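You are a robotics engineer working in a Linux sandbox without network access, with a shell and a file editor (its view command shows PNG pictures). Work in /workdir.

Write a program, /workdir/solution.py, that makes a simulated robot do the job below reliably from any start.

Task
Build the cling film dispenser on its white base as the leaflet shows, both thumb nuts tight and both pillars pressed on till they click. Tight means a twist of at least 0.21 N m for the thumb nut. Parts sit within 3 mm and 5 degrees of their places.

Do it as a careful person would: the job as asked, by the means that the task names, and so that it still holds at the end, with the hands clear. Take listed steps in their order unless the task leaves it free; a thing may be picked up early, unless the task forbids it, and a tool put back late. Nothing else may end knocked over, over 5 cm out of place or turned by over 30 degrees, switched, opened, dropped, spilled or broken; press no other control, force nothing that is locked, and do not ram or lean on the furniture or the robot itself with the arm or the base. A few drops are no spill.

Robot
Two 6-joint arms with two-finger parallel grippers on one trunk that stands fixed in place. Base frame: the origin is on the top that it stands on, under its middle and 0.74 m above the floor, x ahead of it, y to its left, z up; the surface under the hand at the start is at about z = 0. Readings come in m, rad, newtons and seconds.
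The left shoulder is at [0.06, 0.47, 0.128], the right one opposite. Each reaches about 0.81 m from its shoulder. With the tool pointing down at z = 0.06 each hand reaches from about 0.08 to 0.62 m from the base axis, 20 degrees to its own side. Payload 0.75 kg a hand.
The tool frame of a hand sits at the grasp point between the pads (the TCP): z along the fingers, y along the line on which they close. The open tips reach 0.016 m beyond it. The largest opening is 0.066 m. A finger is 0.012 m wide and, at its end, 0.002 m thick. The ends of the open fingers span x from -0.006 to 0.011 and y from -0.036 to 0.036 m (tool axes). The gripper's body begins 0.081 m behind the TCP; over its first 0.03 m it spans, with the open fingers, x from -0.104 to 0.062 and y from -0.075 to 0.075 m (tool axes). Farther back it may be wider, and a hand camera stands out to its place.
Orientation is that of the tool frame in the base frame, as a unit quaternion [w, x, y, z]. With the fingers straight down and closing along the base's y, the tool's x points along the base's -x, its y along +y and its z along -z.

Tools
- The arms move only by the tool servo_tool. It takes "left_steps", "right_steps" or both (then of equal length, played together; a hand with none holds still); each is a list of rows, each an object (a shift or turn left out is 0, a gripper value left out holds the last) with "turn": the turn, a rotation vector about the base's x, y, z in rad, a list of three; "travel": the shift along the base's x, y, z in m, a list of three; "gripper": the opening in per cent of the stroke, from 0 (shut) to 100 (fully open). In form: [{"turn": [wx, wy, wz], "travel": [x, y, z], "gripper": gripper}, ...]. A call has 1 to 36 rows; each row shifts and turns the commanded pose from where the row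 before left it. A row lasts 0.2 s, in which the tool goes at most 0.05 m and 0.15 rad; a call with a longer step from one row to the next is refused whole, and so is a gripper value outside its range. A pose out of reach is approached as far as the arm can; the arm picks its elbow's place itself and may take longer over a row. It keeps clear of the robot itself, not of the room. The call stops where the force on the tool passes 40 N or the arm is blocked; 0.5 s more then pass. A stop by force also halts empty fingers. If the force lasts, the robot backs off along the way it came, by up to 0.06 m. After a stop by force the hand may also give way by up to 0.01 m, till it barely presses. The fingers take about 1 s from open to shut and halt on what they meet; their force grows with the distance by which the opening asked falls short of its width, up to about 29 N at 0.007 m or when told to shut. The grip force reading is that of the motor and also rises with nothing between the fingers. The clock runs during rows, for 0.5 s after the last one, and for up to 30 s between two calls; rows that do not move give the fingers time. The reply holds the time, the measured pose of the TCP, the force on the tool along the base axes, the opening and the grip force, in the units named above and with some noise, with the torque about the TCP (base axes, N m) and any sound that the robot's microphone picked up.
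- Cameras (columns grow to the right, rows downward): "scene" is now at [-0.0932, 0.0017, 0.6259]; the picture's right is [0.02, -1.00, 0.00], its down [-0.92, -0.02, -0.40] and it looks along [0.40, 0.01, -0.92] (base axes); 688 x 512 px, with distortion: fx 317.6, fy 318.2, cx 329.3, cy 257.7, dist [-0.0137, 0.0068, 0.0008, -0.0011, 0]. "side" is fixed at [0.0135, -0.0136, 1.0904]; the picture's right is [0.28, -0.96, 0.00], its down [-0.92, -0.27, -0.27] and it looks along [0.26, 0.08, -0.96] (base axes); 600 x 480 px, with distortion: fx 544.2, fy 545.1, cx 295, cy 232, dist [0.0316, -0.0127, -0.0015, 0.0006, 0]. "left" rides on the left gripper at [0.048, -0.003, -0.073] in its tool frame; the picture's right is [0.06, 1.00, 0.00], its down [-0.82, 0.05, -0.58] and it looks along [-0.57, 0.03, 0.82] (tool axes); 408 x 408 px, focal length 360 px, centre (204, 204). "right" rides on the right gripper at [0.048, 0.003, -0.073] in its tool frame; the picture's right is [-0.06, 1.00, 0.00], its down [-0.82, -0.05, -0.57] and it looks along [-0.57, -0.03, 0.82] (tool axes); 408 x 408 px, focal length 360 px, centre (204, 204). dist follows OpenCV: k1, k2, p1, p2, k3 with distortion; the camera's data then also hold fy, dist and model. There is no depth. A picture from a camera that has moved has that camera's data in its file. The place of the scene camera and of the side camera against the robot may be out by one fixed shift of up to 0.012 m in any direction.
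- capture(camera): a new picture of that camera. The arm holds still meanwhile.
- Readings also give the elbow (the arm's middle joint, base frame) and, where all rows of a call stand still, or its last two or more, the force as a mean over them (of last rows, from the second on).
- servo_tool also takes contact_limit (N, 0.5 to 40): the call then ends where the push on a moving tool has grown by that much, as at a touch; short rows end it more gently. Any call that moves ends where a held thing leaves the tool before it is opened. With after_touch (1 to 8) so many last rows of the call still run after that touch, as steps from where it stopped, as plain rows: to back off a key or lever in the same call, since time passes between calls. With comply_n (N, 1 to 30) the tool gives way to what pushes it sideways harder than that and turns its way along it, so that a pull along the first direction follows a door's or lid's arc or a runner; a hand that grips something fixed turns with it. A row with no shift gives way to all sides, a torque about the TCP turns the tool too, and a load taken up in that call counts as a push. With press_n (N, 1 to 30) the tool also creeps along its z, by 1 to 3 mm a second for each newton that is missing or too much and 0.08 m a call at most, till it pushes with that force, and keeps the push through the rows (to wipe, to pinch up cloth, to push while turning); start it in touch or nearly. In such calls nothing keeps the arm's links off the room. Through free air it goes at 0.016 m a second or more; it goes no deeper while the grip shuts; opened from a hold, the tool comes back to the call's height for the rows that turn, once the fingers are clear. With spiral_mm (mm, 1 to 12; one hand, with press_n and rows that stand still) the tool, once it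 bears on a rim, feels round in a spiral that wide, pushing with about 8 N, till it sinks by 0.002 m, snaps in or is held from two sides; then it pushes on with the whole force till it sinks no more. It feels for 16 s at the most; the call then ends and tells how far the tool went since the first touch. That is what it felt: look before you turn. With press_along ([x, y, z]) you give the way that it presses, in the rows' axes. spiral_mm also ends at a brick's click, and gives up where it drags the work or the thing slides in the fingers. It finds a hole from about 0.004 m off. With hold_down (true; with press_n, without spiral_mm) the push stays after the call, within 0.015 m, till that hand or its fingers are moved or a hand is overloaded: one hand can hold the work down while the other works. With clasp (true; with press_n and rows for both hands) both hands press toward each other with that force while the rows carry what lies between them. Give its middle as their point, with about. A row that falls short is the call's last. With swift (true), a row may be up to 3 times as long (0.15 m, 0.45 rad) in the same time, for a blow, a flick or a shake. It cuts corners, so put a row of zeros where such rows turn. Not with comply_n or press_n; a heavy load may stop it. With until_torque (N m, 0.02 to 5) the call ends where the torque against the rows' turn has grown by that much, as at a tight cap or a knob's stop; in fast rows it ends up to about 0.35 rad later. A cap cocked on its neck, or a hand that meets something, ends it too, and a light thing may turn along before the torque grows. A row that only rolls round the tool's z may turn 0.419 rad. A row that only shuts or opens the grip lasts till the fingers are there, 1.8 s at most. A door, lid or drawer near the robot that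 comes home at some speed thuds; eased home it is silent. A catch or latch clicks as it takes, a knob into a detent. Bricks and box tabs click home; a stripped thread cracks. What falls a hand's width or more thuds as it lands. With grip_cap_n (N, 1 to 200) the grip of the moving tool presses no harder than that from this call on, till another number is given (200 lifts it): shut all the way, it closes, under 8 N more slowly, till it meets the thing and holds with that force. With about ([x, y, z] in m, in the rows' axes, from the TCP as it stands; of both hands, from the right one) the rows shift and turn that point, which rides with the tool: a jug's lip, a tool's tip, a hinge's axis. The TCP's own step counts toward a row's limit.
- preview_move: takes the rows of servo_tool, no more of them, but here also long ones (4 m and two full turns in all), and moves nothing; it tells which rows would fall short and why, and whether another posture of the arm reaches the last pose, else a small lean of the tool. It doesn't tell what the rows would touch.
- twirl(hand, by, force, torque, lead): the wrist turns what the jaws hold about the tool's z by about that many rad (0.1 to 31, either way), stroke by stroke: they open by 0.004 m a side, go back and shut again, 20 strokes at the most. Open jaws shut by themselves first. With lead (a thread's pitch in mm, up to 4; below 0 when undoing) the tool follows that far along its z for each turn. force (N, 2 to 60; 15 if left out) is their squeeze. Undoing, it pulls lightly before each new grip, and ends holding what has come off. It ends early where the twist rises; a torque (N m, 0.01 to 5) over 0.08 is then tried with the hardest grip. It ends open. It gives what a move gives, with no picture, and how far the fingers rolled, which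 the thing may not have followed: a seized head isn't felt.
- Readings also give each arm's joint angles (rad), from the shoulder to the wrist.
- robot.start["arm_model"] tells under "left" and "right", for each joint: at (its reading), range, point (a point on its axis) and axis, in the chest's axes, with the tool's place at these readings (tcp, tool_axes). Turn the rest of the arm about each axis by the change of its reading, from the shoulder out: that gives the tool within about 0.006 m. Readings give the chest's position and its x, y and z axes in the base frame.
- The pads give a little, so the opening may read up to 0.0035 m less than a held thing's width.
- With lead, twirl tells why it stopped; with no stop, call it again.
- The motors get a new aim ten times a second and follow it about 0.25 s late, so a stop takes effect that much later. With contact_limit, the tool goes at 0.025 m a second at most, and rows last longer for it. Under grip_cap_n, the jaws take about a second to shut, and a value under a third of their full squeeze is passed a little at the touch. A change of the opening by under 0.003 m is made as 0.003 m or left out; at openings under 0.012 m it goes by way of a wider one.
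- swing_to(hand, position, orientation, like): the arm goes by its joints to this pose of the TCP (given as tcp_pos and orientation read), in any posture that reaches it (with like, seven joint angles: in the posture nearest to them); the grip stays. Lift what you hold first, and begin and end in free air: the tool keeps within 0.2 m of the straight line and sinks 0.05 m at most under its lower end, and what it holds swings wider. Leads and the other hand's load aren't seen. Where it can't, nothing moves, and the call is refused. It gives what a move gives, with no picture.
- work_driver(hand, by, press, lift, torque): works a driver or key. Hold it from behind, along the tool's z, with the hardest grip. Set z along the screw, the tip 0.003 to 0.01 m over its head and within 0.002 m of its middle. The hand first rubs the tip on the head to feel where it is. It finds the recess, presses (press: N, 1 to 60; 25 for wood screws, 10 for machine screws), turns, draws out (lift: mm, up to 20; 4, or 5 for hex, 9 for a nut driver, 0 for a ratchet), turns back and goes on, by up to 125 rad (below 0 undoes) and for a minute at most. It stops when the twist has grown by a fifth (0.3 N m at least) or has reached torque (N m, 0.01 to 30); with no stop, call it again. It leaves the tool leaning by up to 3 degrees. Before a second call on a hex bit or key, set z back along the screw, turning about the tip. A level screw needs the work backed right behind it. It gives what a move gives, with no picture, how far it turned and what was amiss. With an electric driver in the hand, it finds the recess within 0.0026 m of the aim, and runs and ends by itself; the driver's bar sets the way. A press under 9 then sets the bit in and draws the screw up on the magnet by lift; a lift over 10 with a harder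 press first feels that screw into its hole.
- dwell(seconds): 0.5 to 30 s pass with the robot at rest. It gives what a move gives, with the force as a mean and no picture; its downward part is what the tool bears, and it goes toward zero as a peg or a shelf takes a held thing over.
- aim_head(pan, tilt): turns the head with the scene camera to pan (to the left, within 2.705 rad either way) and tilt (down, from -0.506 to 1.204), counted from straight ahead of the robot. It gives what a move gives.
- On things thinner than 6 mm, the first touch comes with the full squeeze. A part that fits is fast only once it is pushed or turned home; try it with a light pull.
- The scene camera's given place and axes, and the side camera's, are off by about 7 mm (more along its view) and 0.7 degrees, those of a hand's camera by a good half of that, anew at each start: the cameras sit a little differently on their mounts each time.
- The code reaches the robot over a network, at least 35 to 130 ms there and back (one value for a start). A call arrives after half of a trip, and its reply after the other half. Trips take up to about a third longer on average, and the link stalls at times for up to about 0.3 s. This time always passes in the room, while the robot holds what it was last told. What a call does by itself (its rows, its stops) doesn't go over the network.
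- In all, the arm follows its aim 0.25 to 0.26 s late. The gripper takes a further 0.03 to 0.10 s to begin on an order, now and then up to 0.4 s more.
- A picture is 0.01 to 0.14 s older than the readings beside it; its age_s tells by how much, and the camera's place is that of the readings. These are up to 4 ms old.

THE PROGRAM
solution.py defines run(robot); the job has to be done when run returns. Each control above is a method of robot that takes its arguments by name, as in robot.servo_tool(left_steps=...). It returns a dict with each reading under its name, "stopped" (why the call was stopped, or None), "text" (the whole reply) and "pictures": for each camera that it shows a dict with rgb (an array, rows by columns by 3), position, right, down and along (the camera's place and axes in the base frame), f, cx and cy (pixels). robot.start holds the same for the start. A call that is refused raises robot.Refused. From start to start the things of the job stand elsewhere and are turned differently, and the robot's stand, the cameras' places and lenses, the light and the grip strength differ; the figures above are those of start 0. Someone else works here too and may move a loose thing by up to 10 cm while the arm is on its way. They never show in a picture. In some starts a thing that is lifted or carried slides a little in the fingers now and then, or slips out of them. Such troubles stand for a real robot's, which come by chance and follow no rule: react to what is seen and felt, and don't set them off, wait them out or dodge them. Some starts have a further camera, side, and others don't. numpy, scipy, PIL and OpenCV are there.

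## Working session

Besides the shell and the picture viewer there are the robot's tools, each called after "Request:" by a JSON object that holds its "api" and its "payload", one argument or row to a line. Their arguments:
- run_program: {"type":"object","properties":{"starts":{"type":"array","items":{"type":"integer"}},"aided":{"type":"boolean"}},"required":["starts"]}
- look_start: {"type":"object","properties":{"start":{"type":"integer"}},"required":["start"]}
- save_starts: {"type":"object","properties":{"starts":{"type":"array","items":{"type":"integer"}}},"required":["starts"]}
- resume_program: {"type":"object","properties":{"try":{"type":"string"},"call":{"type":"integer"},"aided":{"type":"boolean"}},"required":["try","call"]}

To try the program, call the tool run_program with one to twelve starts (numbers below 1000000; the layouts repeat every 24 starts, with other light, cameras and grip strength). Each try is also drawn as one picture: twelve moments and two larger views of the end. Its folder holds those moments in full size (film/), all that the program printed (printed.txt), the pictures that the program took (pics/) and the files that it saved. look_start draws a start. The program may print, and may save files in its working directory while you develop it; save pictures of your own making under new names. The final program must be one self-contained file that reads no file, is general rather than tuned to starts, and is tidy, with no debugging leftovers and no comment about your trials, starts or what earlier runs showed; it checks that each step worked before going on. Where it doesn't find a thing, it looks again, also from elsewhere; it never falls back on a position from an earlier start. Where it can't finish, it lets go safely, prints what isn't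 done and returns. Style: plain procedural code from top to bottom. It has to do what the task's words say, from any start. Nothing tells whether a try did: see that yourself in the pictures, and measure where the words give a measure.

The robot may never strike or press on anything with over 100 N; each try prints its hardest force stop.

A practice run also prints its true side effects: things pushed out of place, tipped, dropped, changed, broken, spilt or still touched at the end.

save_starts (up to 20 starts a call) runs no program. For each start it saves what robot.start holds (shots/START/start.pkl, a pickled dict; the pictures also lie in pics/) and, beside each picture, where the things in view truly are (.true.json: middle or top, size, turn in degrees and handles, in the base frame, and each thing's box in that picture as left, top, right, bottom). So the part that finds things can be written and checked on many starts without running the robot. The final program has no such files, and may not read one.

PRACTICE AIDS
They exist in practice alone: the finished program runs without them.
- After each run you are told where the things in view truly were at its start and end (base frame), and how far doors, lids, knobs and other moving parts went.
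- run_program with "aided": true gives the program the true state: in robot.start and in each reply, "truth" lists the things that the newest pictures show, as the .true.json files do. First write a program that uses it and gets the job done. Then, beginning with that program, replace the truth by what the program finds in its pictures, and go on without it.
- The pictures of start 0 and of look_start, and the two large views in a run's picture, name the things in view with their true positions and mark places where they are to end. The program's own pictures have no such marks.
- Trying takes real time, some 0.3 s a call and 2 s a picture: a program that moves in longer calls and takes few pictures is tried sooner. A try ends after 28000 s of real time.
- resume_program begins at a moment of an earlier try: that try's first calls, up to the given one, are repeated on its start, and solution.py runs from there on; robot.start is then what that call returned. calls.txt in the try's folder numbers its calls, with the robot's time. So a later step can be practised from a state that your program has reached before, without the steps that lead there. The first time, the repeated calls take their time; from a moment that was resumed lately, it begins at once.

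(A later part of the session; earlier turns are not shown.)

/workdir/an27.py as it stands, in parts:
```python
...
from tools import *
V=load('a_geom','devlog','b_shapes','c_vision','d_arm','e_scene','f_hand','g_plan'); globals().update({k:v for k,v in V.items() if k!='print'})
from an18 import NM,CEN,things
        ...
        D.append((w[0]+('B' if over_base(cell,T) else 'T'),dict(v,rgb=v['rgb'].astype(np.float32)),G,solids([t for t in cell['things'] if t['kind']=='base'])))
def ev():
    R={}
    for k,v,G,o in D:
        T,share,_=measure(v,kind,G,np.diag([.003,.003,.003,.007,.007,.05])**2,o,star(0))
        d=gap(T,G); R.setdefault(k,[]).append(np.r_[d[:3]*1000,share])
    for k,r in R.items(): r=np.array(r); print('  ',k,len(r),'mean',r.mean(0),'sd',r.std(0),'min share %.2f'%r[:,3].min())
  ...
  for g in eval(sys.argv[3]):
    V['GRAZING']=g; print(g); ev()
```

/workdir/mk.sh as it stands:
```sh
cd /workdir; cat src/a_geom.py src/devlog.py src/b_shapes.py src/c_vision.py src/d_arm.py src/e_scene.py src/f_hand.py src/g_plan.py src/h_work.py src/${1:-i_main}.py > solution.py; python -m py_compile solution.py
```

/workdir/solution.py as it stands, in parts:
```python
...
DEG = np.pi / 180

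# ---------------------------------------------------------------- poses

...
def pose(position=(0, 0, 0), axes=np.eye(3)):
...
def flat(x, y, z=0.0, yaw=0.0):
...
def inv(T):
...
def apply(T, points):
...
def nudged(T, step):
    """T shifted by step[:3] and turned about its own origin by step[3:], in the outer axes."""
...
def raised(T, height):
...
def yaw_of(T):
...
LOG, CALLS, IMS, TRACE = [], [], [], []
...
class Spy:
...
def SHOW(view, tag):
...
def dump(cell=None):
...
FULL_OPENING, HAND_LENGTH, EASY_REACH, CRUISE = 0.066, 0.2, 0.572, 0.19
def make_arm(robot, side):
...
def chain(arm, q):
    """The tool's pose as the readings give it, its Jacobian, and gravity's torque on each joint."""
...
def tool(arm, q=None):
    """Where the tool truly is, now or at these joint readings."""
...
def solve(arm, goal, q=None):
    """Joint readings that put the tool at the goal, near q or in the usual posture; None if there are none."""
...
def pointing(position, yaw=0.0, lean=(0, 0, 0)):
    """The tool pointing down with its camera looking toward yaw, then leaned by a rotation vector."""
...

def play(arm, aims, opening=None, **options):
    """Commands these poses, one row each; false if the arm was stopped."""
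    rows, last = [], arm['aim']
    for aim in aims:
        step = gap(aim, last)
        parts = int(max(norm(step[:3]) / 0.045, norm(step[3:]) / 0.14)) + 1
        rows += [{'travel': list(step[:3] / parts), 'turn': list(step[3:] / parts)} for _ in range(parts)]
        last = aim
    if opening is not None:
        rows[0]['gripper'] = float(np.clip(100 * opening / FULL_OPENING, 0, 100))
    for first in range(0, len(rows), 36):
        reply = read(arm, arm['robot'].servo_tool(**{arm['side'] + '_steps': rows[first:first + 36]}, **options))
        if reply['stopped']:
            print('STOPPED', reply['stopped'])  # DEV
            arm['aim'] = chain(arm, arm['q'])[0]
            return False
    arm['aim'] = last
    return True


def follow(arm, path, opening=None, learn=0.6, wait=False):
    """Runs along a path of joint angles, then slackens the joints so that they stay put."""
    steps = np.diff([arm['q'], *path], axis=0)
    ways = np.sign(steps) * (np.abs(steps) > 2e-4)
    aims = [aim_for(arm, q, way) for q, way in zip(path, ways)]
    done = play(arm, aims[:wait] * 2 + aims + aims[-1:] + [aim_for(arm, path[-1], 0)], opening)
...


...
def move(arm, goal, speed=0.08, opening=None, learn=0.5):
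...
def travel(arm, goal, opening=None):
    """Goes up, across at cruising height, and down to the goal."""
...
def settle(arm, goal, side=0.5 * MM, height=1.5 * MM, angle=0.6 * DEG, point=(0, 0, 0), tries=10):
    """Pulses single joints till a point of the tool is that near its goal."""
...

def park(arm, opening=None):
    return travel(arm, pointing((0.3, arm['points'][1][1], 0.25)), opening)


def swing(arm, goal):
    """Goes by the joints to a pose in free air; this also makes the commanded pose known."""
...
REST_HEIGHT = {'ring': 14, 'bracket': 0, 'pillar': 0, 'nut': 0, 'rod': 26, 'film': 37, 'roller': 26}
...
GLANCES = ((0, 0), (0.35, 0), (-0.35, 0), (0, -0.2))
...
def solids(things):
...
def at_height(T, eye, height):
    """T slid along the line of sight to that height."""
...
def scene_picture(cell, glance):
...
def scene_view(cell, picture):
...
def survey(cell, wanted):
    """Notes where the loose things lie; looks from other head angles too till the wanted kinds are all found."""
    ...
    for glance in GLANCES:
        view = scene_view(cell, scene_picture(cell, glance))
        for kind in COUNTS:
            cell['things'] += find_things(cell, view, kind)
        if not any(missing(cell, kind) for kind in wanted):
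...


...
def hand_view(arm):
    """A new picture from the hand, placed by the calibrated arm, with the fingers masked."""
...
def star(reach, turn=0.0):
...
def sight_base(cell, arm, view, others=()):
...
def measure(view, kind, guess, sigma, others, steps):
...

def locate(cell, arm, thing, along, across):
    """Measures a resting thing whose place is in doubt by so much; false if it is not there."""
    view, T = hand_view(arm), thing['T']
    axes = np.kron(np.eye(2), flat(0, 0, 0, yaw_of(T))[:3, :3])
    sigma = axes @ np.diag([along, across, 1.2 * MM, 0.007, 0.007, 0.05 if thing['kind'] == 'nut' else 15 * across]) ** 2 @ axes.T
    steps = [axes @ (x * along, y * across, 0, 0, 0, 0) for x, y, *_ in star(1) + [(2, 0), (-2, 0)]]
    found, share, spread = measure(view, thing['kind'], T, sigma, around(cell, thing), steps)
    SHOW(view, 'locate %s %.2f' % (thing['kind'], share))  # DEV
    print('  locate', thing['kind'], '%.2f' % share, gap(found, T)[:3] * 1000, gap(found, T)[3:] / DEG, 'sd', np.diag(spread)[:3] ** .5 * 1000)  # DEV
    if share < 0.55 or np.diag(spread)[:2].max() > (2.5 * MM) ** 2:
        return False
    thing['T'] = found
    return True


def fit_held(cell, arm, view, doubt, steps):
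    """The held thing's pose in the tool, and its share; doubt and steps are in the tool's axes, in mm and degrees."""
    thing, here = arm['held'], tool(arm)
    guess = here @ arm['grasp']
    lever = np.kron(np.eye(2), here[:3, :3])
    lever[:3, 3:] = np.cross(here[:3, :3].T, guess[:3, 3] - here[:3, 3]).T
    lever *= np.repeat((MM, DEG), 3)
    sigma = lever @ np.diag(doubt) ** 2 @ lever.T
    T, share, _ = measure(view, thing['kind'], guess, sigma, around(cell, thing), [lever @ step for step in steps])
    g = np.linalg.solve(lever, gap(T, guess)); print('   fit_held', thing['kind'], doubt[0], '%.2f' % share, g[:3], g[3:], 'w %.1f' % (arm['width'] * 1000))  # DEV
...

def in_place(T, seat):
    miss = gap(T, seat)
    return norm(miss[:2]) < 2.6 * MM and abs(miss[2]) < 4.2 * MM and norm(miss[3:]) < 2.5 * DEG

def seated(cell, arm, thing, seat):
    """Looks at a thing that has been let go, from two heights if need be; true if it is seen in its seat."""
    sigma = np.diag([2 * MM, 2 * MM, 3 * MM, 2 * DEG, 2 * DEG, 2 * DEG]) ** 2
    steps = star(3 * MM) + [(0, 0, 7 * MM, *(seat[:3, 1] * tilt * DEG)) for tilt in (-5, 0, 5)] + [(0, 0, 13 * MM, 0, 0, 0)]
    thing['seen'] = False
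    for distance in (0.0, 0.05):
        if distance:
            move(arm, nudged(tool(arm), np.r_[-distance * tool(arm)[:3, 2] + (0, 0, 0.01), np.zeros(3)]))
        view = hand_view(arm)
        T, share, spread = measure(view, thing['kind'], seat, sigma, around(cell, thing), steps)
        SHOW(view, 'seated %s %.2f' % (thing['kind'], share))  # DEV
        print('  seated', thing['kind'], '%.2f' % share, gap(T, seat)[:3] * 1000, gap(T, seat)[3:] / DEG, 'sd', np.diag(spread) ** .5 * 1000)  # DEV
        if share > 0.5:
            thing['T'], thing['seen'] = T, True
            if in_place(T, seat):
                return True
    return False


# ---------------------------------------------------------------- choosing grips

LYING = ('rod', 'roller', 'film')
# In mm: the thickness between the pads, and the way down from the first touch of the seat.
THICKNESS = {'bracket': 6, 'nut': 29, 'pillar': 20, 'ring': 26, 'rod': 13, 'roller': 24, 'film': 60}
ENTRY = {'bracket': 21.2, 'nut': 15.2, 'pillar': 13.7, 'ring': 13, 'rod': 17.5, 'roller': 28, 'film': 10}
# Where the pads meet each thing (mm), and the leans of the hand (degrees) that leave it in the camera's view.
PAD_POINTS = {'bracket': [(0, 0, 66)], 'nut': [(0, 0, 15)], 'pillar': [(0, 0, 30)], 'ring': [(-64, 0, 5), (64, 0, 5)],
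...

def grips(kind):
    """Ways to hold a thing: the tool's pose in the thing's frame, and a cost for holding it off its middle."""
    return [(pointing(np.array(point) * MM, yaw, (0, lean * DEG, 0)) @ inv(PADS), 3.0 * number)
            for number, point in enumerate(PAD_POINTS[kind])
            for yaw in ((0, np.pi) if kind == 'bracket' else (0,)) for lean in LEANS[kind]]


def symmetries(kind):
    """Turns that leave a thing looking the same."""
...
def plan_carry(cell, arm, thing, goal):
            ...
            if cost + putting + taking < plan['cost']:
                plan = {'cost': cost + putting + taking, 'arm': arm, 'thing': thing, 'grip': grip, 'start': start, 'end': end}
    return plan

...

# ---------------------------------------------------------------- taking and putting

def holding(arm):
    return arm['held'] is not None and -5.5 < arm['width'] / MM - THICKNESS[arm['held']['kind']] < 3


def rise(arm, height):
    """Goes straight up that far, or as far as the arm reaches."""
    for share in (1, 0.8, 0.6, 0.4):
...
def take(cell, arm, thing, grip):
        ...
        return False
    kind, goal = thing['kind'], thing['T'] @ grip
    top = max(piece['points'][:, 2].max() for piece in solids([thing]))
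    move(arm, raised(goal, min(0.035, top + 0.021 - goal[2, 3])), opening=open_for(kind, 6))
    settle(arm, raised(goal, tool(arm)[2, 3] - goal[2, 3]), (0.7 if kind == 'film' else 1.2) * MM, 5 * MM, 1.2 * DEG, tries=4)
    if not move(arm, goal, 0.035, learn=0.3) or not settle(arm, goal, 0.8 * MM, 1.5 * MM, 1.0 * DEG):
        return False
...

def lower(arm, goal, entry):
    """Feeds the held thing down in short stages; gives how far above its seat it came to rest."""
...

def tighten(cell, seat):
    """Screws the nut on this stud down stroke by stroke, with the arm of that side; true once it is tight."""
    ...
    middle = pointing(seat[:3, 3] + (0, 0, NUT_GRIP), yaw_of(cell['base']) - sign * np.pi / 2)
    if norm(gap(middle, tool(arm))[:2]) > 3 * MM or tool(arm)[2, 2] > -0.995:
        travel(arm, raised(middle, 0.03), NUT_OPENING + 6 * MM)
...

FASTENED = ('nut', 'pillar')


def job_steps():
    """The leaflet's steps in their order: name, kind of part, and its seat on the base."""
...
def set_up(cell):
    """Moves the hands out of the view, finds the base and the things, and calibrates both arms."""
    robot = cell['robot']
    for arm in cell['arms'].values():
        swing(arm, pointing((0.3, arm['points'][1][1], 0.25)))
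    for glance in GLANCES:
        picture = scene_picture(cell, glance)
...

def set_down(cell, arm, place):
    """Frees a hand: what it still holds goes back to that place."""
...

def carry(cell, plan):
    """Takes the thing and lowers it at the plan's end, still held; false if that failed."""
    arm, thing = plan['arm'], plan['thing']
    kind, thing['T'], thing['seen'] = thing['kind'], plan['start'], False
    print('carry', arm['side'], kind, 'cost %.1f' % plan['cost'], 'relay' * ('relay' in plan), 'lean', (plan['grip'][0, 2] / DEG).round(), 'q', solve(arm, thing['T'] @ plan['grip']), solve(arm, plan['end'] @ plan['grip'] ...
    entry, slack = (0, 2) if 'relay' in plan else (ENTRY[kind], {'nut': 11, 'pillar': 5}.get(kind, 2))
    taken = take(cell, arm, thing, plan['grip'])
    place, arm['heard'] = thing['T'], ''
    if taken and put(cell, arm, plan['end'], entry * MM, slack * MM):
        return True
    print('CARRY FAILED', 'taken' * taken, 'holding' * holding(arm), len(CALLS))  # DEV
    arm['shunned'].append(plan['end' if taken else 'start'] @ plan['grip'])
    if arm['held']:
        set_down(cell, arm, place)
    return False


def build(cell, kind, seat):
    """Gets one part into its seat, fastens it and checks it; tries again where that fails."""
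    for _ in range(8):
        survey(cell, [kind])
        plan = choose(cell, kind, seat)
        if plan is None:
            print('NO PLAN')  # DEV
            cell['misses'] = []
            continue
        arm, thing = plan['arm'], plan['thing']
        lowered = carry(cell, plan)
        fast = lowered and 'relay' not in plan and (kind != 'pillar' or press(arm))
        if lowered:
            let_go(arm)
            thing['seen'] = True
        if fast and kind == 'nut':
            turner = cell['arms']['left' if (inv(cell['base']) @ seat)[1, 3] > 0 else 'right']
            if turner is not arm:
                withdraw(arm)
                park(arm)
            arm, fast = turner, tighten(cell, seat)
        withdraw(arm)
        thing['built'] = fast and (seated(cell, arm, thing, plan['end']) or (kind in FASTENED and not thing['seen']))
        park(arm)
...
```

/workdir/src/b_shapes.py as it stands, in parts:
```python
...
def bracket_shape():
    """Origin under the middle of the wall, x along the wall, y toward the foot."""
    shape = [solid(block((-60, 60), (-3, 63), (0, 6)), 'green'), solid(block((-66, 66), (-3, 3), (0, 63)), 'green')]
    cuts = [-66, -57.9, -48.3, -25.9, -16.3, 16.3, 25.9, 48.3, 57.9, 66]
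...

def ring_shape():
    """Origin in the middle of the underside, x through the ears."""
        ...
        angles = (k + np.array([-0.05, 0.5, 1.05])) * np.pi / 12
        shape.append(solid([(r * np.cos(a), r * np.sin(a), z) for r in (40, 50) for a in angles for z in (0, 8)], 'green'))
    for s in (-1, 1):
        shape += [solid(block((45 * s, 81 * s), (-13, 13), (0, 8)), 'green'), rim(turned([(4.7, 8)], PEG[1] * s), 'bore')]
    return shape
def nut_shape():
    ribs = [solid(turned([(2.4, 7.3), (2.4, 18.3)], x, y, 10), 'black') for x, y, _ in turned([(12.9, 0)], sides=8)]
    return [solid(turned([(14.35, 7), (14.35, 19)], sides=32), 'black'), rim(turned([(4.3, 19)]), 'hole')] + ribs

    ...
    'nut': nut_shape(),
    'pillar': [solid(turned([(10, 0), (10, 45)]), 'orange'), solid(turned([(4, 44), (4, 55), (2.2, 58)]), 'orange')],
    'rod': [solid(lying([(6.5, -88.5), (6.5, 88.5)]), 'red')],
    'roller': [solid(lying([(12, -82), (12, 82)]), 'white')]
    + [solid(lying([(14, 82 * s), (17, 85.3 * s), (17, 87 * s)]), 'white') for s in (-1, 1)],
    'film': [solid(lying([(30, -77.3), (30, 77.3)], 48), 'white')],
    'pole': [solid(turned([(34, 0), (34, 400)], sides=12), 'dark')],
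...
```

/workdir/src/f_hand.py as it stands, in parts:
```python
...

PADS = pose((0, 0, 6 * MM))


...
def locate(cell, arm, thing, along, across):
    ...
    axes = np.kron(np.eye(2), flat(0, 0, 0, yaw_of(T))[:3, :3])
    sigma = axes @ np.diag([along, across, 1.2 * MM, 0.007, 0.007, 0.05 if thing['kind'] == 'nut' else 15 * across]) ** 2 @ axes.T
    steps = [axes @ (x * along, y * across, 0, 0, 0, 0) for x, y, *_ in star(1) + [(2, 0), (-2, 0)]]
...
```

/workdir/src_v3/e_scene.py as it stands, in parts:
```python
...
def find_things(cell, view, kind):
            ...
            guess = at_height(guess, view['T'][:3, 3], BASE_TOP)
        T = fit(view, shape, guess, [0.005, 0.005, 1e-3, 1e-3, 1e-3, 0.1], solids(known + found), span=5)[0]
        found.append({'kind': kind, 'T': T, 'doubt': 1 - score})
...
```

```bash
cd /workdir && python - <<'E'
def sub(f,a,b):
    s=open('src/'+f+'.py').read(); assert s.count(a)==1,(f,a,s.count(a)); open('src/'+f+'.py','w').write(s.replace(a,b))
s=open('src/b_shapes.py').read()
a=s.index('    shape = [solid(block((-60, 60)'); b=s.index('def ring_shape')
s=s[:a]+'''    wall = (-2.9, 3)
    shape = [solid(block((-60, 60), (-2.9, 62.8), (0, 5.4)), 'green'), solid(block((-65.6, 65.6), wall, (0, 63)), 'green')]
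    cuts = [-65.6, -57.9, -48.3, -25.9, -16.3, 16.3, 25.9, 48.3, 57.9, 65.6]
    for a, b in zip(cuts[::2], cuts[1::2]):
        shape.append(solid(block((a, b), wall, (58, 73.4)) + block((a + 2, b - 2), wall, (76.9,)), 'green'))
    return shape + [rim(turned([(r, 5.4)], x, 45), 'bore') for x, r in ((-45, 3.7), (0, 4.75), (45, 3.7))]


'''+s[b:]
open('src/b_shapes.py','w').write(s)
sub('b_shapes',"turned([(10, 0), (10, 45)])","turned([(9.93, 0), (9.93, 45)])")
sub('b_shapes',"(6.5, -88.5), (6.5, 88.5)","(6.4, -88.5), (6.4, 88.5)")
sub('b_shapes',"(30, -77.3), (30, 77.3)","(29.8, -77.3), (29.8, 77.3)")
sub('b_shapes',"(14.35, 7), (14.35, 19)","(14.28, 7), (14.28, 19)")
sub('b_shapes',"[(12.9, 0)]","[(12.83, 0)]")
sub('f_hand',"[along, across, 1.2 * MM,","[along, across, 0.35 * MM,")
sub('e_scene',"[0.005, 0.005, 1e-3, 1e-3, 1e-3, 0.1]","[0.005, 0.005, 1e-4, 1e-3, 1e-3, 0.1]")
E
for k in bracket nut pillar rod film; do echo $k; python an27.py 014 $k "(0.12,)" | tail -n +2; done; python - <<'E'
import sys; sys.path.insert(0,'/workdir')
from tools import *
import collections
H=collections.defaultdict(set)
for i in range(24):
    for t in truth(i):
        if 'centre' in t: H[t['name']].add(t['centre'][2])
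print(dict(H))
E
python an26.py 014_start1[05] bracket
```

```text
bracket
   locateT 24 mean [-0.39  0.31 -0.54  0.97] sd [0.38 0.43 0.5  0.05] min share 0.71
   locateB 11 mean [-0.1   0.08 -0.34  0.99] sd [0.39 0.3  0.68 0.01] min share 0.96
   seatedB 25 mean [ 0.08 -0.04 -0.38  0.95] sd [0.63 0.44 0.81 0.02] min share 0.88
nut
   locateT 28 mean [-0.02 -0.26  1.3   0.95] sd [0.57 0.56 0.68 0.06] min share 0.74
   seatedB 29 mean [ 0.11 -0.05  1.34  0.91] sd [0.22 0.51 0.47 0.06] min share 0.65
   locateB 5 mean [0.05 0.56 0.63 0.95] sd [0.28 0.38 0.66 0.01] min share 0.94
pillar
   locateT 21 mean [ 0.15  0.08 -0.22  0.96] sd [0.42 0.42 0.38 0.06] min share 0.83
   locateB 4 mean [ 0.01 -0.17 -0.44  0.98] sd [0.23 0.18 0.46 0.03] min share 0.93
   seatedB 20 mean [ 0.32 -0.02 -0.57  0.95] sd [0.21 0.21 0.37 0.05] min share 0.77
rod
   locateT 46 mean [ 0.08  0.4  -0.62  0.98] sd [0.54 0.74 0.46 0.02] min share 0.94
   seatedB 20 mean [-0.07  1.36 -0.2   1.  ] sd [0.4  0.63 0.51 0.  ] min share 0.99
film
   locateT 20 mean [-0.    0.27 -0.67  0.99] sd [0.41 1.16 0.38 0.01] min share 0.96
   seatedB 10 mean [0.31 1.63 0.21 1.  ] sd [0.34 0.31 0.23 0.  ] min share 0.99
{'side bracket': {0.039}, 'cup ring': {0.018}, 'roller': {0.026}, 'guide rod': {0.026}, 'narrow film roll': {0.037}, 'thumb nut': {0.01}, 'pillar': {0.029}, 'roller rack': {0.016}, 'leaflet': {0.133}, 'ring stand': {0.007}}
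start10 44 NEW bracket 0.95 0.95
      47 True old 0.96 ['0.94', '0.95'] [-0.  -0.2 -0. ] [0.1 0.1 0. ]
      55 True old 0.94 ['0.94', '0.95'] [ 0.1 -0.3 -0. ] [ 0.3  0.1 -0. ]
start10 68 NEW bracket 0.64 0.97
      71 True old 0.52 ['0.77', '0.95'] [0.9 0.1 5.7] [-0.1  0.8 -0.2]
      79 True old 0.95 ['0.91', '0.95'] [-0.2  0.2  0.1] [-0.1 -0.1  0. ]
start10 93 NEW bracket 0.98 0.92
      96 True old 0.53 ['0.48', '0.93'] [1.8 0.  8.2] [-0.1  0.6  0.2]
      98 True old 0.97 ['0.93', '0.93'] [0.  0.1 0. ] [-0.  0.  0.]
      106 True old 1.00 ['0.90', '0.91'] [-0.1  0.1  0.3] [-0.2 -0.1 -0.1]
      119 True old 0.95 ['0.93', '0.95'] [-0.3 -0.4 -0.9] [ 0.4 -0.1  0.1]
start15 43 NEW bracket 0.95 0.97
      46 True old 0.96 ['0.96', '0.96'] [ 0.  -0.1 -0. ] [0.1 0.  0. ]
      56 True old 0.98 ['0.95', '0.94'] [ 0.1 -0.4  0. ] [ 0.3  0.1 -0.1]
start15 69 NEW bracket 0.90 0.88
      72 True old 0.63 ['0.81', '0.83'] [-0.1  0.2 -0.2] [-0.1 -0.  -0.1]
      80 True old 0.42 ['0.45', '0.85'] [ 1.   0.5 -3.7] [-1.1  0.9 -0.8]
      82 True old 0.78 ['0.83', '0.84'] [-0.1 -0.1  0.1] [ 0.  -0.1 -0. ]
      88 True old 0.85 ['0.81', '0.82'] [ 0.6 -0.  -0.2] [ 0.   0.3 -0.1]
      93 True old 0.62 ['0.86', '0.86'] [ 0.5 -0.6 -0.2] [0.6 0.3 0.3]
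      95 True old 0.97 ['0.87', '0.86'] [ 0.1 -0.2 -0.3] [0.2 0.2 0. ]
      106 True old 0.90 ['0.87', '0.88'] [0.2 0.3 0.8] [-0.1  0.1  0.3]
start15 120 NEW bracket 0.97 0.96
      123 True old 0.56 ['0.88', '0.88'] [-0.   0.1 -0.1] [-0.1 -0.   0.1]
      132 True old 0.64 ['0.81', '0.80'] [ 0.5 -0.2 -0. ] [0.2 0.3 0. ]
```

```bash
cd /workdir && sed -i 's/(14.28, 7), (14.28, 19)/(14.45, 7), (14.45, 19)/; s/\[(12.83, 0)\]/[(13, 0)]/' src/b_shapes.py && python - <<'E'
s=open('an27.py').read()
s=s.replace("np.diag([.003,.003,.003,.007,.007,.05])","np.diag([.003,.003,SZ,.007,.007,.05])").replace("d=gap(T,G); ","d=gap(T,G); f=v['T'][:2,2]/norm(v['T'][:2,2]); d[:2]=d[:2]@f,d[:2]@(f[::-1]*(-1,1)); ")
s=s.replace("V['GRAZING']=g;","SZ=g;").replace("def ev():","SZ=.003\ndef ev():")
open('an27.py','w').write(s)
E
for k in bracket nut pillar ring rod roller film; do echo $k; python an27.py 014 $k "(0.003,0.00035)" ; done
```

```text
bracket
0.003
   locateT 24 mean [-0.32  0.2  -0.54  0.97] sd [0.46 0.47 0.5  0.05] min share 0.71
   locateB 11 mean [-0.09  0.09 -0.34  0.99] sd [0.38 0.31 0.68 0.01] min share 0.96
   seatedB 25 mean [ 0.15 -0.01 -0.38  0.95] sd [0.62 0.44 0.81 0.02] min share 0.88
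0.00035
   locateT 24 mean [-0.46  0.2  -0.12  0.97] sd [0.48 0.53 0.12 0.05] min share 0.72
   locateB 11 mean [-0.19  0.03 -0.08  0.99] sd [0.34 0.28 0.15 0.01] min share 0.98
   seatedB 25 mean [-0.02 -0.05 -0.04  0.95] sd [0.5  0.42 0.13 0.02] min share 0.91
nut
0.003
   locateT 28 mean [-0.03 -0.15  0.04  0.94] sd [0.41 0.53 0.63 0.07] min share 0.74
   seatedB 29 mean [-0.03  0.04 -0.08  0.92] sd [0.28 0.25 0.47 0.06] min share 0.65
   locateB 5 mean [-0.08  0.13 -0.63  0.95] sd [0.34 0.32 0.63 0.02] min share 0.93
0.00035
   locateT 28 mean [-0.06 -0.15  0.01  0.94] sd [0.45 0.54 0.11 0.06] min share 0.75
   seatedB 29 mean [-0.05  0.04 -0.02  0.92] sd [0.26 0.25 0.04 0.06] min share 0.65
   locateB 5 mean [-0.27  0.14 -0.11  0.95] sd [0.18 0.31 0.1  0.02] min share 0.91
pillar
0.003
   locateT 21 mean [ 0.05 -0.1  -0.22  0.96] sd [0.42 0.44 0.38 0.06] min share 0.83
   locateB 4 mean [ 0.18 -0.06 -0.44  0.98] sd [0.21 0.18 0.46 0.03] min share 0.93
   seatedB 20 mean [ 0.23 -0.08 -0.57  0.95] sd [0.22 0.28 0.37 0.05] min share 0.77
0.00035
   locateT 21 mean [-0.08 -0.11 -0.04  0.96] sd [0.46 0.44 0.07 0.06] min share 0.83
   locateB 4 mean [ 0.02 -0.05 -0.04  0.96] sd [0.05 0.18 0.04 0.04] min share 0.89
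   seatedB 20 mean [-0.02 -0.08 -0.06  0.94] sd [0.17 0.29 0.04 0.05] min share 0.79
ring
0.003
   locateT 12 mean [ 0.66  0.03 -0.89  0.91] sd [0.52 0.51 0.45 0.04] min share 0.81
   seatedB 10 mean [ 0.37 -0.4  -0.58  0.95] sd [0.28 0.39 0.12 0.01] min share 0.92
0.00035
   locateT 12 mean [ 0.51  0.03 -0.62  0.91] sd [0.54 0.5  0.3  0.03] min share 0.82
   seatedB 10 mean [ 0.28 -0.4  -0.43  0.95] sd [0.29 0.4  0.09 0.01] min share 0.92
rod
0.003
   locateT 46 mean [-0.77  0.16 -0.62  0.98] sd [0.45 0.44 0.46 0.02] min share 0.94
   seatedB 20 mean [-1.33  0.15 -0.2   1.  ] sd [0.62 0.47 0.51 0.  ] min share 0.99
0.00035
   locateT 46 mean [-1.2   0.19 -0.06  0.99] sd [0.53 0.43 0.07 0.02] min share 0.94
   seatedB 20 mean [-1.53  0.15 -0.02  1.  ] sd [0.64 0.45 0.06 0.01] min share 0.98
roller
0.003
   locateT 40 mean [-0.25  0.16  0.58  0.99] sd [0.65 0.5  0.57 0.01] min share 0.98
   seatedB 20 mean [-0.1  -0.12  0.03  1.  ] sd [0.26 0.16 0.3  0.  ] min share 1.00
0.00035
   locateT 40 mean [0.05 0.15 0.13 1.  ] sd [0.63 0.5  0.15 0.01] min share 0.98
   seatedB 20 mean [-0.07 -0.13  0.    1.  ] sd [0.51 0.21 0.01 0.  ] min share 1.00
film
0.003
   locateT 20 mean [-1.11  0.03 -0.67  0.99] sd [0.46 0.39 0.38 0.01] min share 0.96
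   seatedB 10 mean [-1.57  0.57  0.21  1.  ] sd [0.3  0.29 0.23 0.  ] min share 0.99
0.00035
   locateT 20 mean [-1.27  0.03 -0.46  0.99] sd [0.47 0.39 0.35 0.01] min share 0.95
   seatedB 10 mean [-1.39  0.56  0.03  1.  ] sd [0.25 0.3  0.04 0.  ] min share 0.99
```

```bash
cd /workdir && python - <<'E'
def sub(f,a,b):
    s=open('src/'+f+'.py').read(); assert s.count(a)==1,(f,a,s.count(a)); open('src/'+f+'.py','w').write(s.replace(a,b))
sub('b_shapes',"(6.4, -88.5), (6.4, 88.5)","(6.4, -87.2), (6.4, 87.2)")
sub('b_shapes',"(29.8, -77.3), (29.8, 77.3)","(29.75, -76), (29.75, 76)")
sub('b_shapes',"for z in (0, 8)]","for z in (0, 7.4)]")
sub('b_shapes',"(-13, 13), (0, 8)), 'green'), rim(turned([(4.7, 8)]","(-13, 13), (0, 7.4)), 'green'), rim(turned([(4.7, 7.4)]")
E
for k in ring rod film; do echo $k; python an27.py 014 $k "(0.00035,)" ; done
```

```text
ring
0.00035
   locateT 12 mean [ 0.53  0.03 -0.25  0.91] sd [0.53 0.5  0.32 0.04] min share 0.81
   seatedB 10 mean [ 0.27 -0.41 -0.02  0.96] sd [0.29 0.4  0.08 0.01] min share 0.94
rod
0.00035
   locateT 46 mean [-0.01  0.11 -0.05  0.98] sd [0.57 0.46 0.07 0.02] min share 0.96
   seatedB 20 mean [-0.36 -0.06 -0.01  1.  ] sd [0.66 0.41 0.06 0.  ] min share 0.99
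film
0.00035
   locateT 20 mean [-0.11 -0.05 -0.32  0.99] sd [0.5  0.4  0.33 0.01] min share 0.96
   seatedB 10 mean [-0.18  0.37  0.07  1.  ] sd [0.27 0.32 0.04 0.  ] min share 0.99
```

```bash
cd /workdir && python - <<'E'
def sub(f,a,b):
    s=open('src/'+f+'.py').read(); assert s.count(a)==1,(f,a,s.count(a)); open('src/'+f+'.py','w').write(s.replace(a,b))
def cut(f,a,b,new):
    s=open('src/'+f+'.py').read(); i=s.index(a); j=s.index(b,i) if b else len(s); open('src/'+f+'.py','w').write(s[:i]+new+s[j:])

cut('d_arm','def play(','def follow(','''def play(arm, aims, opening=None, **options):
    """Commands these poses, one row each; false if the arm was stopped or the rows were refused."""
    robot, poses = arm['robot'], [arm['aim']]
    for aim in aims:
        last, step = poses[-1], gap(aim, poses[-1])
        parts = int(max(norm(step[:3]) / 0.045, norm(step[3:]) / 0.14)) + 1
        poses += [nudged(last, step * (part + 1) / parts) for part in range(parts)]
    rows = [{'travel': list(step[:3]), 'turn': list(step[3:])} for step in map(gap, poses[1:], poses)]
    if opening is not None:
        rows[0]['gripper'] = float(np.clip(100 * opening / FULL_OPENING, 0, 100))
    for first in range(0, len(rows), 36):
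        try:
            reply = read(arm, robot.servo_tool(**{arm['side'] + '_steps': rows[first:first + 36]}, **options))
        except robot.Refused:
            print('REFUSED', traceback.format_exc())  # DEV
            return False
        if reply['stopped']:
            print('STOPPED', reply['stopped'])  # DEV
            arm['aim'] = chain(arm, arm['q'])[0]
            return False
        arm['aim'] = poses[min(first + 36, len(rows))]
    return True


''')
cut('d_arm','def park(',None,'''def rest_pose(arm):
    return pointing((0.3, arm['points'][1][1], 0.25))


def park(arm):
    return travel(arm, rest_pose(arm))


def swing_aside(arm):
    """Goes by the joints to the rest pose; this also makes the commanded pose known."""
    robot, goal = arm['robot'], rest_pose(arm)
    x, y, z, w = Rotation.from_matrix(goal[:3, :3]).as_quat()
    try:
        read(arm, robot.swing_to(hand=arm['side'], position=list(goal[:3, 3]), orientation=[w, x, y, z]))
    except robot.Refused:
        return False
    arm['aim'] = goal
    return True
''')

sub('e_scene',"""        view = scene_view(cell, scene_picture(cell, glance))
""","""        view = scene_view(cell, scene_picture(cell, glance))
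        cell['eye'] = view['T'][:3, 3]
""")

cut('f_hand','def locate(','def fit_held(','''def locate(cell, arm, thing, along, across):
    """Measures a resting thing whose place is in doubt by so much; false if it is not there."""
    view, kind, T, others = hand_view(arm), thing['kind'], thing['T'], around(cell, thing)
    axes = np.kron(np.eye(2), flat(0, 0, 0, yaw_of(T))[:3, :3])
    sigma = axes @ np.diag([along, across, 0.35 * MM, 0.007, 0.007, 0.05 if kind == 'nut' else 15 * across]) ** 2 @ axes.T
    steps = [axes @ (x * along, y * across, 0, 0, 0, 0) for x, y, *_ in star(1) + [(2, 0), (-2, 0)]]
    found, share, spread = measure(view, kind, T, sigma, others, steps)
    if share < 0.75 and REST_HEIGHT[kind]:
        # It may have fallen off its holder, or lie askew on it.
        sigma += axes @ np.diag([along, across, 12 * MM, 4 * DEG * (kind == 'ring'), 4 * DEG, 0]) ** 2 @ axes.T
        drops = [gap(at_height(T, cell['eye'], T[2, 3] + drop * MM), T) for drop in (-20, -10, 0, 10)]
        fallen = measure(view, kind, T, sigma, others, [drop + step for drop in drops for step in steps])
        if fallen[1] > share + 0.15:
            found, share, spread = fallen
            print('FALLEN')  # DEV
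    SHOW(view, 'locate %s %.2f' % (kind, share))  # DEV
    print('  locate', kind, '%.2f' % share, gap(found, T)[:3] * 1000, gap(found, T)[3:] / DEG, 'sd', np.diag(spread)[:3] ** .5 * 1000)  # DEV
    if share < 0.55 or np.diag(spread)[:2].max() > (2.5 * MM) ** 2:
        return False
    thing['T'] = found
    return True


''')
cut('f_hand','def in_place(','def seated(','''def in_place(kind, T, seat):
    """Whether a thing is in its seat; a stud or peg holds a fastened thing upright, so its height counts most."""
    miss, leeway = gap(T, seat), 2 if kind in FASTENED else 1
    return abs(miss[2]) < 3.5 * MM and norm(miss[:2]) < leeway * 2.4 * MM and norm(miss[3:]) < leeway * 2.5 * DEG


''')
sub('f_hand',"in_place(T, seat):\n                return","in_place(thing['kind'], T, seat):\n                return")
sub('f_hand',"PADS = pose((0, 0, 6 * MM))\n","PADS, FASTENED = pose((0, 0, 6 * MM)), ('nut', 'pillar')\n")

cut('g_plan','# Where the pads meet','LEANS =','''# Where the pads may meet each thing (mm) and at what cost; the dear ones are for a thing that lies on the bare table.
PAD_POINTS = {'bracket': {(0, 0, 66): 0}, 'nut': {(0, 0, 15): 0}, 'pillar': {(0, 0, 30): 0},
              'ring': {(-64, 0, 5): 0, (64, 0, 5): 3, (-64, 0, 12): 20, (64, 0, 12): 23},
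              'rod': {(0, 0, 0): 0, (-25, 0, 0): 3, (0, 0, 5): 20}, 'roller': {(0, 0, 0): 0}, 'film': {(0, 0, -2): 0}}
# The leans of the hand (degrees) that leave each thing in the camera's view.
''')
cut('g_plan','def grips(','def symmetries','''def grips(kind):
    """Ways to hold a thing: the tool's pose in the thing's frame, and the cost of that hold."""
    return [(pointing(np.array(point) * MM, yaw, (0, lean * DEG, 0)) @ inv(PADS), cost)
            for point, cost in PAD_POINTS[kind].items()
            for yaw in ((0, np.pi) if kind == 'bracket' else (0,)) for lean in LEANS[kind]]


''')
sub('g_plan',"""'grip': grip, 'start': start, 'end': end}""","""'grip': grip,
                        'start': start, 'end': end, 'relay': False}""")

sub('h_work',"""    kind, goal = thing['kind'], thing['T'] @ grip
""","""    kind, goal = thing['kind'], thing['T'] @ grip
    if apply(goal, hand_points(open_for(kind, 6)))[:, 2].min() < -1 * MM:
        thing['seen'] = True
        return False
""")
cut('h_work','def lower(','# -------------------------------------------------------------','''def lower(arm, goal, start, end):
    """Feeds the held thing down in short stages, between two heights over its goal; gives the height where it rests."""
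    for height in np.linspace(start, end, int((start - end) / (6 * MM)) + 2)[1:]:
        moved_on = move(arm, raised(goal, height), 0.016, learn=0)
        above = tool(arm)[2, 3] - goal[2, 3]
        print('   lower %.1f' % (height * 1000), gap(tool(arm), goal)[:3] * 1000, gap(tool(arm), goal)[3:] / DEG)  # DEV
        if not moved_on or above > height + 4 * MM:
            break
    return above


def line_up(cell, arm, seat, height, first_grasp):
    """Brings the held thing over its seat and measures both; false if it is lost, out of reach or has swung far."""
    for _ in range(3):
        before = seat @ inv(arm['grasp'])
        if norm(gap(arm['grasp'], first_grasp)[3:]) > 17 * DEG or not travel(arm, raised(before, height)) or not holding(arm):
            return False
        view = hand_view(arm)
        check_grasp(cell, arm, view)
        sight_base(cell, arm, view, solids(other for other in cell['things'] if other['kind'] != 'base'))
        if norm(gap(seat @ inv(arm['grasp']), before) / (1, 1, 2, 10, 10, 10)) < 3 * MM:
            break
    return True


def put(cell, arm, seat, descent):
    """Lowers the held thing into its seat, lifting it and aiming anew where it catches; true once it is down."""
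    entry, depth, slack = np.array(descent) * MM
    first_grasp = arm['grasp']
    for attempt in range(6):
        if not line_up(cell, arm, seat, entry + 10 * MM, first_grasp):
            return False
        offset = 1.1 * MM * (attempt > 1) * np.array([np.cos(attempt * np.pi / 2), np.sin(attempt * np.pi / 2), 0])
        goal = pose(offset) @ seat @ inv(arm['grasp'])
        settle(arm, raised(goal, entry + 4 * MM), height=2 * MM, point=arm['grasp'][:3, 3])
        if lower(arm, goal, entry + 4 * MM, depth) < slack and holding(arm):
            made_out = check_grasp(cell, arm, hand_view(arm))
            miss = gap(tool(arm) @ arm['grasp'], seat)
            print('  at bottom', made_out, miss[:3] * 1000, miss[3:] / DEG)  # DEV
            if (made_out or attempt > 1) and miss[2] < slack + 2 * MM and norm(miss[3:5]) < 3.5 * DEG:
                return True
        move(arm, raised(goal, entry + 10 * MM), 0.03)
    return False


def put_back(arm, origin):
    """Frees a hand: what it still holds is set down with the tool at the pose where it was gripped."""
    if holding(arm):
        travel(arm, raised(origin, 0.045))
        settle(arm, raised(origin, 0.035), 1 * MM, 3 * MM, 1 * DEG, tries=4)
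        lower(arm, origin, 0.035, -3 * MM)
    let_go(arm)


''')
cut('g_plan',"# In mm: the thickness","# Where the pads may",'''THICKNESS = {'bracket': 6, 'nut': 29, 'pillar': 20, 'ring': 26, 'rod': 13, 'roller': 24, 'film': 60}
''')
sub('h_work',"""# ---------------------------------------------------------------- taking and putting

""","""# ---------------------------------------------------------------- taking and putting

# Heights over the seat, in mm: where a thing first touches, how far it is fed, and under which it counts as down.
DESCENT = {'bracket': (21.2, -3, 2), 'nut': (15.2, 8.5, 11), 'pillar': (13.7, -3, 5), 'ring': (13, -3, 2),
           'rod': (17.5, -3, 2), 'roller': (28, -3, 2), 'film': (10, -3, 2), 'relay': (0, -3, 2)}


""")
cut('h_work','def tighten(',"    if norm(gap(middle",'''def tighten(arm, seat):
    """Screws the nut in this seat down stroke by stroke; true once it is tight."""
    middle = pointing(seat[:3, 3] + (0, 0, NUT_GRIP), yaw_of(seat) - np.sign(arm['points'][1][1]) * np.pi / 2)
''')
sub('i_main',"FASTENED = ('nut', 'pillar')\n\n\n","")
sub('i_main',"""    robot = cell['robot']
    for arm in cell['arms'].values():
        swing(arm, pointing((0.3, arm['points'][1][1], 0.25)))
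""","""    if not all(swing_aside(arm) for arm in cell['arms'].values()):
        return False
""")
cut('i_main','def set_down(',None,'''def carry(cell, plan):
    """Takes the thing to the plan's end, presses a pillar home there, and lets go; false if that failed."""
    arm, thing = plan['arm'], plan['thing']
    task, thing['T'], thing['seen'] = 'relay' if plan['relay'] else thing['kind'], plan['start'], False
    print('carry', arm['side'], thing['kind'], 'cost %.1f' % plan['cost'], 'relay' * plan['relay'], 'lean', (plan['grip'][0, 2] / DEG).round(), 'q', solve(arm, thing['T'] @ plan['grip']), solve(arm, plan['end'] @ plan['grip']), len(CALLS))  # DEV
    taken = take(cell, arm, thing, plan['grip'])
    origin, arm['heard'] = thing['T'] @ plan['grip'], ''
    if taken and put(cell, arm, plan['end'], DESCENT[task]):
        home = task != 'pillar' or press(arm)
        let_go(arm)
        thing['T'], thing['seen'] = plan['end'], True
        return home
    print('CARRY FAILED', 'taken' * taken, 'holding' * holding(arm), len(CALLS))  # DEV
    arm['shunned'].append(plan['end' if taken else 'start'] @ plan['grip'])
    if arm['held']:
        put_back(arm, origin)
    return False


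def screw_on(cell, arm, nut, seat):
    """Tightens a nut that stands on its stud, with the arm of that side; true once it is tight and down."""
    turner = cell['arms']['left' if (inv(cell['base']) @ seat)[1, 3] > 0 else 'right']
    if turner is not arm:
        withdraw(arm)
        park(arm)
    for _ in range(3):
        tight = tighten(turner, seat)
        withdraw(turner)
        down = tight and seated(cell, turner, nut, seat)
        if down or not tight:
            break
    park(turner)
    return down


def build(cell, kind, seat):
    """Gets one part into its seat, fastens it and checks it; tries again where that fails."""
    for _ in range(8):
        survey(cell, [kind])
        plan = choose(cell, kind, seat)
        if plan is None:
            print('NO PLAN')  # DEV
            cell['misses'] = []
            continue
        arm, thing = plan['arm'], plan['thing']
        done = carry(cell, plan) and not plan['relay']
        if done and kind == 'nut':
            done = screw_on(cell, arm, thing, seat)
        else:
            withdraw(arm)
            done = done and seated(cell, arm, thing, plan['end'])
            park(arm)
        if done:
            thing.update(T=seat, seen=True, built=True)
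            return True
        print('NOT BUILT', 'relay' * plan['relay'], len(CALLS))  # DEV
    return False


def run(robot):
    robot = Spy(robot)  # DEV
    np.set_printoptions(linewidth=200, suppress=True, precision=2)  # DEV
    cell = {'robot': robot, 'arms': {side: make_arm(robot, side) for side in ('left', 'right')},
            'head': robot.start['head pan, tilt'], 'glance': GLANCES[0], 'misses': []}
    steps = job_steps()
    ready = set_up(cell)
    while ready and steps and build(cell, steps[0][1], cell['base'] @ steps[0][2]):
        print('Done:', steps.pop(0)[0])
    print('Not done: ' + ', '.join(step[0] for step in steps) if steps else 'The dispenser is built.')
    return cell  # DEV


job = run  # DEV
def run(robot):  # DEV
    cell = None  # DEV
    try: cell = job(robot)  # DEV
    except Exception: print(traceback.format_exc())  # DEV
    dump(cell)  # DEV
''')
cut('f_hand','def seated(',None,'''def seated(cell, arm, thing, seat):
    """Looks at a thing that has been let go, from two heights if need be; true if it is in its seat.

    A fastened thing that can't be made out counts as seated, since its click or its twist has been felt."""
    sigma = np.diag([2 * MM, 2 * MM, 3 * MM, 2 * DEG, 2 * DEG, 2 * DEG]) ** 2
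    steps = star(3 * MM) + [(0, 0, 7 * MM, *(seat[:3, 1] * tilt * DEG)) for tilt in (-5, 0, 5)] + [(0, 0, 13 * MM, 0, 0, 0)]
    thing['seen'] = False
    for distance in (0.0, 0.05):
        if distance:
            move(arm, nudged(tool(arm), np.r_[-distance * tool(arm)[:3, 2] + (0, 0, 0.01), np.zeros(3)]))
        view = hand_view(arm)
        T, share, spread = measure(view, thing['kind'], seat, sigma, around(cell, thing), steps)
        SHOW(view, 'seated %s %.2f' % (thing['kind'], share))  # DEV
        print('  seated', thing['kind'], '%.2f' % share, gap(T, seat)[:3] * 1000, gap(T, seat)[3:] / DEG, 'sd', np.diag(spread) ** .5 * 1000)  # DEV
        if share > 0.5:
            thing['T'], thing['seen'] = T, True
            if in_place(thing['kind'], T, seat):
                return True
    return thing['kind'] in FASTENED and not thing['seen']
''')
E
bash mk.sh && python -m pyflakes solution.py 2>/dev/null | head; grep -n "ENTRY\|swing(" solution.py; sed -n 1,200p an14.py | head -40; grep -h "seated" runs/014_start*/trace.txt | tr -d '[]' | awk '{k=$2; z=$6; l=sqrt($4*$4+$5*$5); t=sqrt($7*$7+$8*$8+$9*$9); if(z<0)z=-z; if(z>Z[k])Z[k]=z; if(l>L[k])L[k]=l; if(t>A[k])A[k]=t} END{for(k in Z) print k,"z",Z[k],"lat",L[k],"ang",A[k]}'
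```

```text
from tools import *
import time
V=load('a_geom','b_shapes','c_vision','d_arm','e_scene','f_hand','g_plan','h_work','i_main',g={'LOG':[]}); globals().update(V)
np.set_printoptions(linewidth=220,suppress=True,precision=2)
NM={'side bracket':'bracket','cup ring':'ring','thumb nut':'nut','guide rod':'rod','narrow film roll':'film'}
class R: pass
def make_cell(i):
    st=pickle.load(open(f'shots/{i}/start.pkl','rb')); p=st['pictures']['scene']
    B,E,W=find_base(p); v=make_view(p,stated_pose(p)@E,W)
    r=R(); r.start=st
    things=[{'kind':'robot','T':np.eye(4)},{'kind':'base','T':B},{'kind':'leaflet','T':find_leaflet(v,B)}]
    for t in truth(i):
        k=NM.get(t['name'],t['name'])
        if k not in COUNTS: continue
        c=t['centre']; yaw=t['yaw']*DEG
        if k=='bracket': continue
        things.append({'kind':k,'T':flat(c[0],c[1],REST_HEIGHT[k]*MM,yaw)})
    cell={'base':B,'things':things,'misses':[],'arms':{s:make_arm(r,s) for s in('left','right')}}
    things+=find_things(cell,v,'bracket')
    return cell
if __name__=='__main__':
  for i in map(int,sys.argv[1:]):
    cell=make_cell(i); B=cell['base']; o='%d (%d,%d,%d) '%(i,*(B[:2,3]*1000),yaw_of(B)/DEG); t0=time.time()
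    for name,kind,seat in job_steps():
        o+=kind[:3]+' '
        for k in range(3):
            p=choose(cell,kind,B@seat)
            if p is None: o+='NONE|'; break
            o+='%s%.0f/%d'%(p['arm']['side'][0],p['cost'],round(np.arcsin(p['grip'][0,2]*np.sign(-p['grip'][0,0]))/DEG))+('o' if (kind=='rod' and p['grip'][0,3]<-.02) or (kind=='ring' and p['grip'][0,3]>0) else '')
            p['thing']['T']=p['end']; p['thing']['seen']=True
            if 'relay' in p: o+='>'
            else: p['thing']['built']=True; o+='|'; break
    print(o,'%.0fs'%(time.time()-t0),flush=True)
rod z 3.46 lat 1.703 ang 0.96026
pillar z 2.19 lat 0.812158 ang 0.512348
nut z 4.7 lat 1.83992 ang 3.57477
film z 1.1 lat 2.15337 ang 0.66873
ring z 0.83 lat 1.03586 ang 0.391152
roller z 0.94 lat 0.724707 ang 0.585491
bracket z 4.55 lat 2.10983 ang 0.994485
```

```bash
cd /workdir && python - <<'E'
def sub(f,a,b):
    s=open('src/'+f+'.py').read(); assert s.count(a)==1,(f,a,s.count(a)); open('src/'+f+'.py','w').write(s.replace(a,b))
sub('i_main',"""        down = tight and seated(cell, turner, nut, seat)
        if down or not tight:
            break
    park(turner)
    return down
""","""        down = seated(cell, turner, nut, seat)
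        nut['threaded'] = tight or (nut['seen'] and nut['T'][2, 3] < seat[2, 3] + 5 * MM)
        if (tight and down) or not nut['threaded']:
            break
    park(turner)
    return tight and down
""")
sub('i_main',"""len(CALLS))  # DEV
    return False


def run""","""len(CALLS))  # DEV
        if thing.get('threaded'):
            break
    return False


def run""")
sub('f_hand',"abs(miss[2]) < 3.5 * MM","abs(miss[2]) < 4 * MM")
E
sed -i "s/if 'relay' in p:/if p['relay']:/" an14.py; bash mk.sh; python an14.py 0 9 10 17 22
```

```text
0 (316,89,0) bra r1/10>l1/10|bra r2/10|nut l7/-24|nut r5/-12|pil l3/12|pil r0/0|rin r3/8|rol l0/0|rol l1/0|rod l3/0|rod l2/0|fil l0/0| 8s
9 (310,48,0) bra r1/10>l1/10|bra r4/-20|nut l5/-12|nut r2/0|pil l0/0|pil r0/0|rin r2/-8|rol l0/0|rol l1/0|rod l4/10|rod l2/0|fil l1/0| 8s
10 (315,96,0) bra r2/10>l1/10|bra r3/10|nut l4/12|nut r2/0|pil l0/0|pil r0/0|rin r3/8|rol l0/0|rol l1/0|rod l3/0|rod l2/0|fil l0/0| 7s
17 (305,-47,0) bra r8/28|bra r0/0|nut r2/0>l4/0|nut r2/0|pil r0/0|pil r0/0|rin r3/-8|rol l3/10|rol l2/10|rod l12/28|rod l3/10|fil l5/20| 11s
22 (306,90,0) bra r1/10>l1/10|bra r2/10|nut l4/-12|nut r2/0|pil l0/0|pil r0/0|rin r3/8|rol l0/0|rol l1/0|rod l3/0|rod l2/0|fil l0/0| 8s
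```

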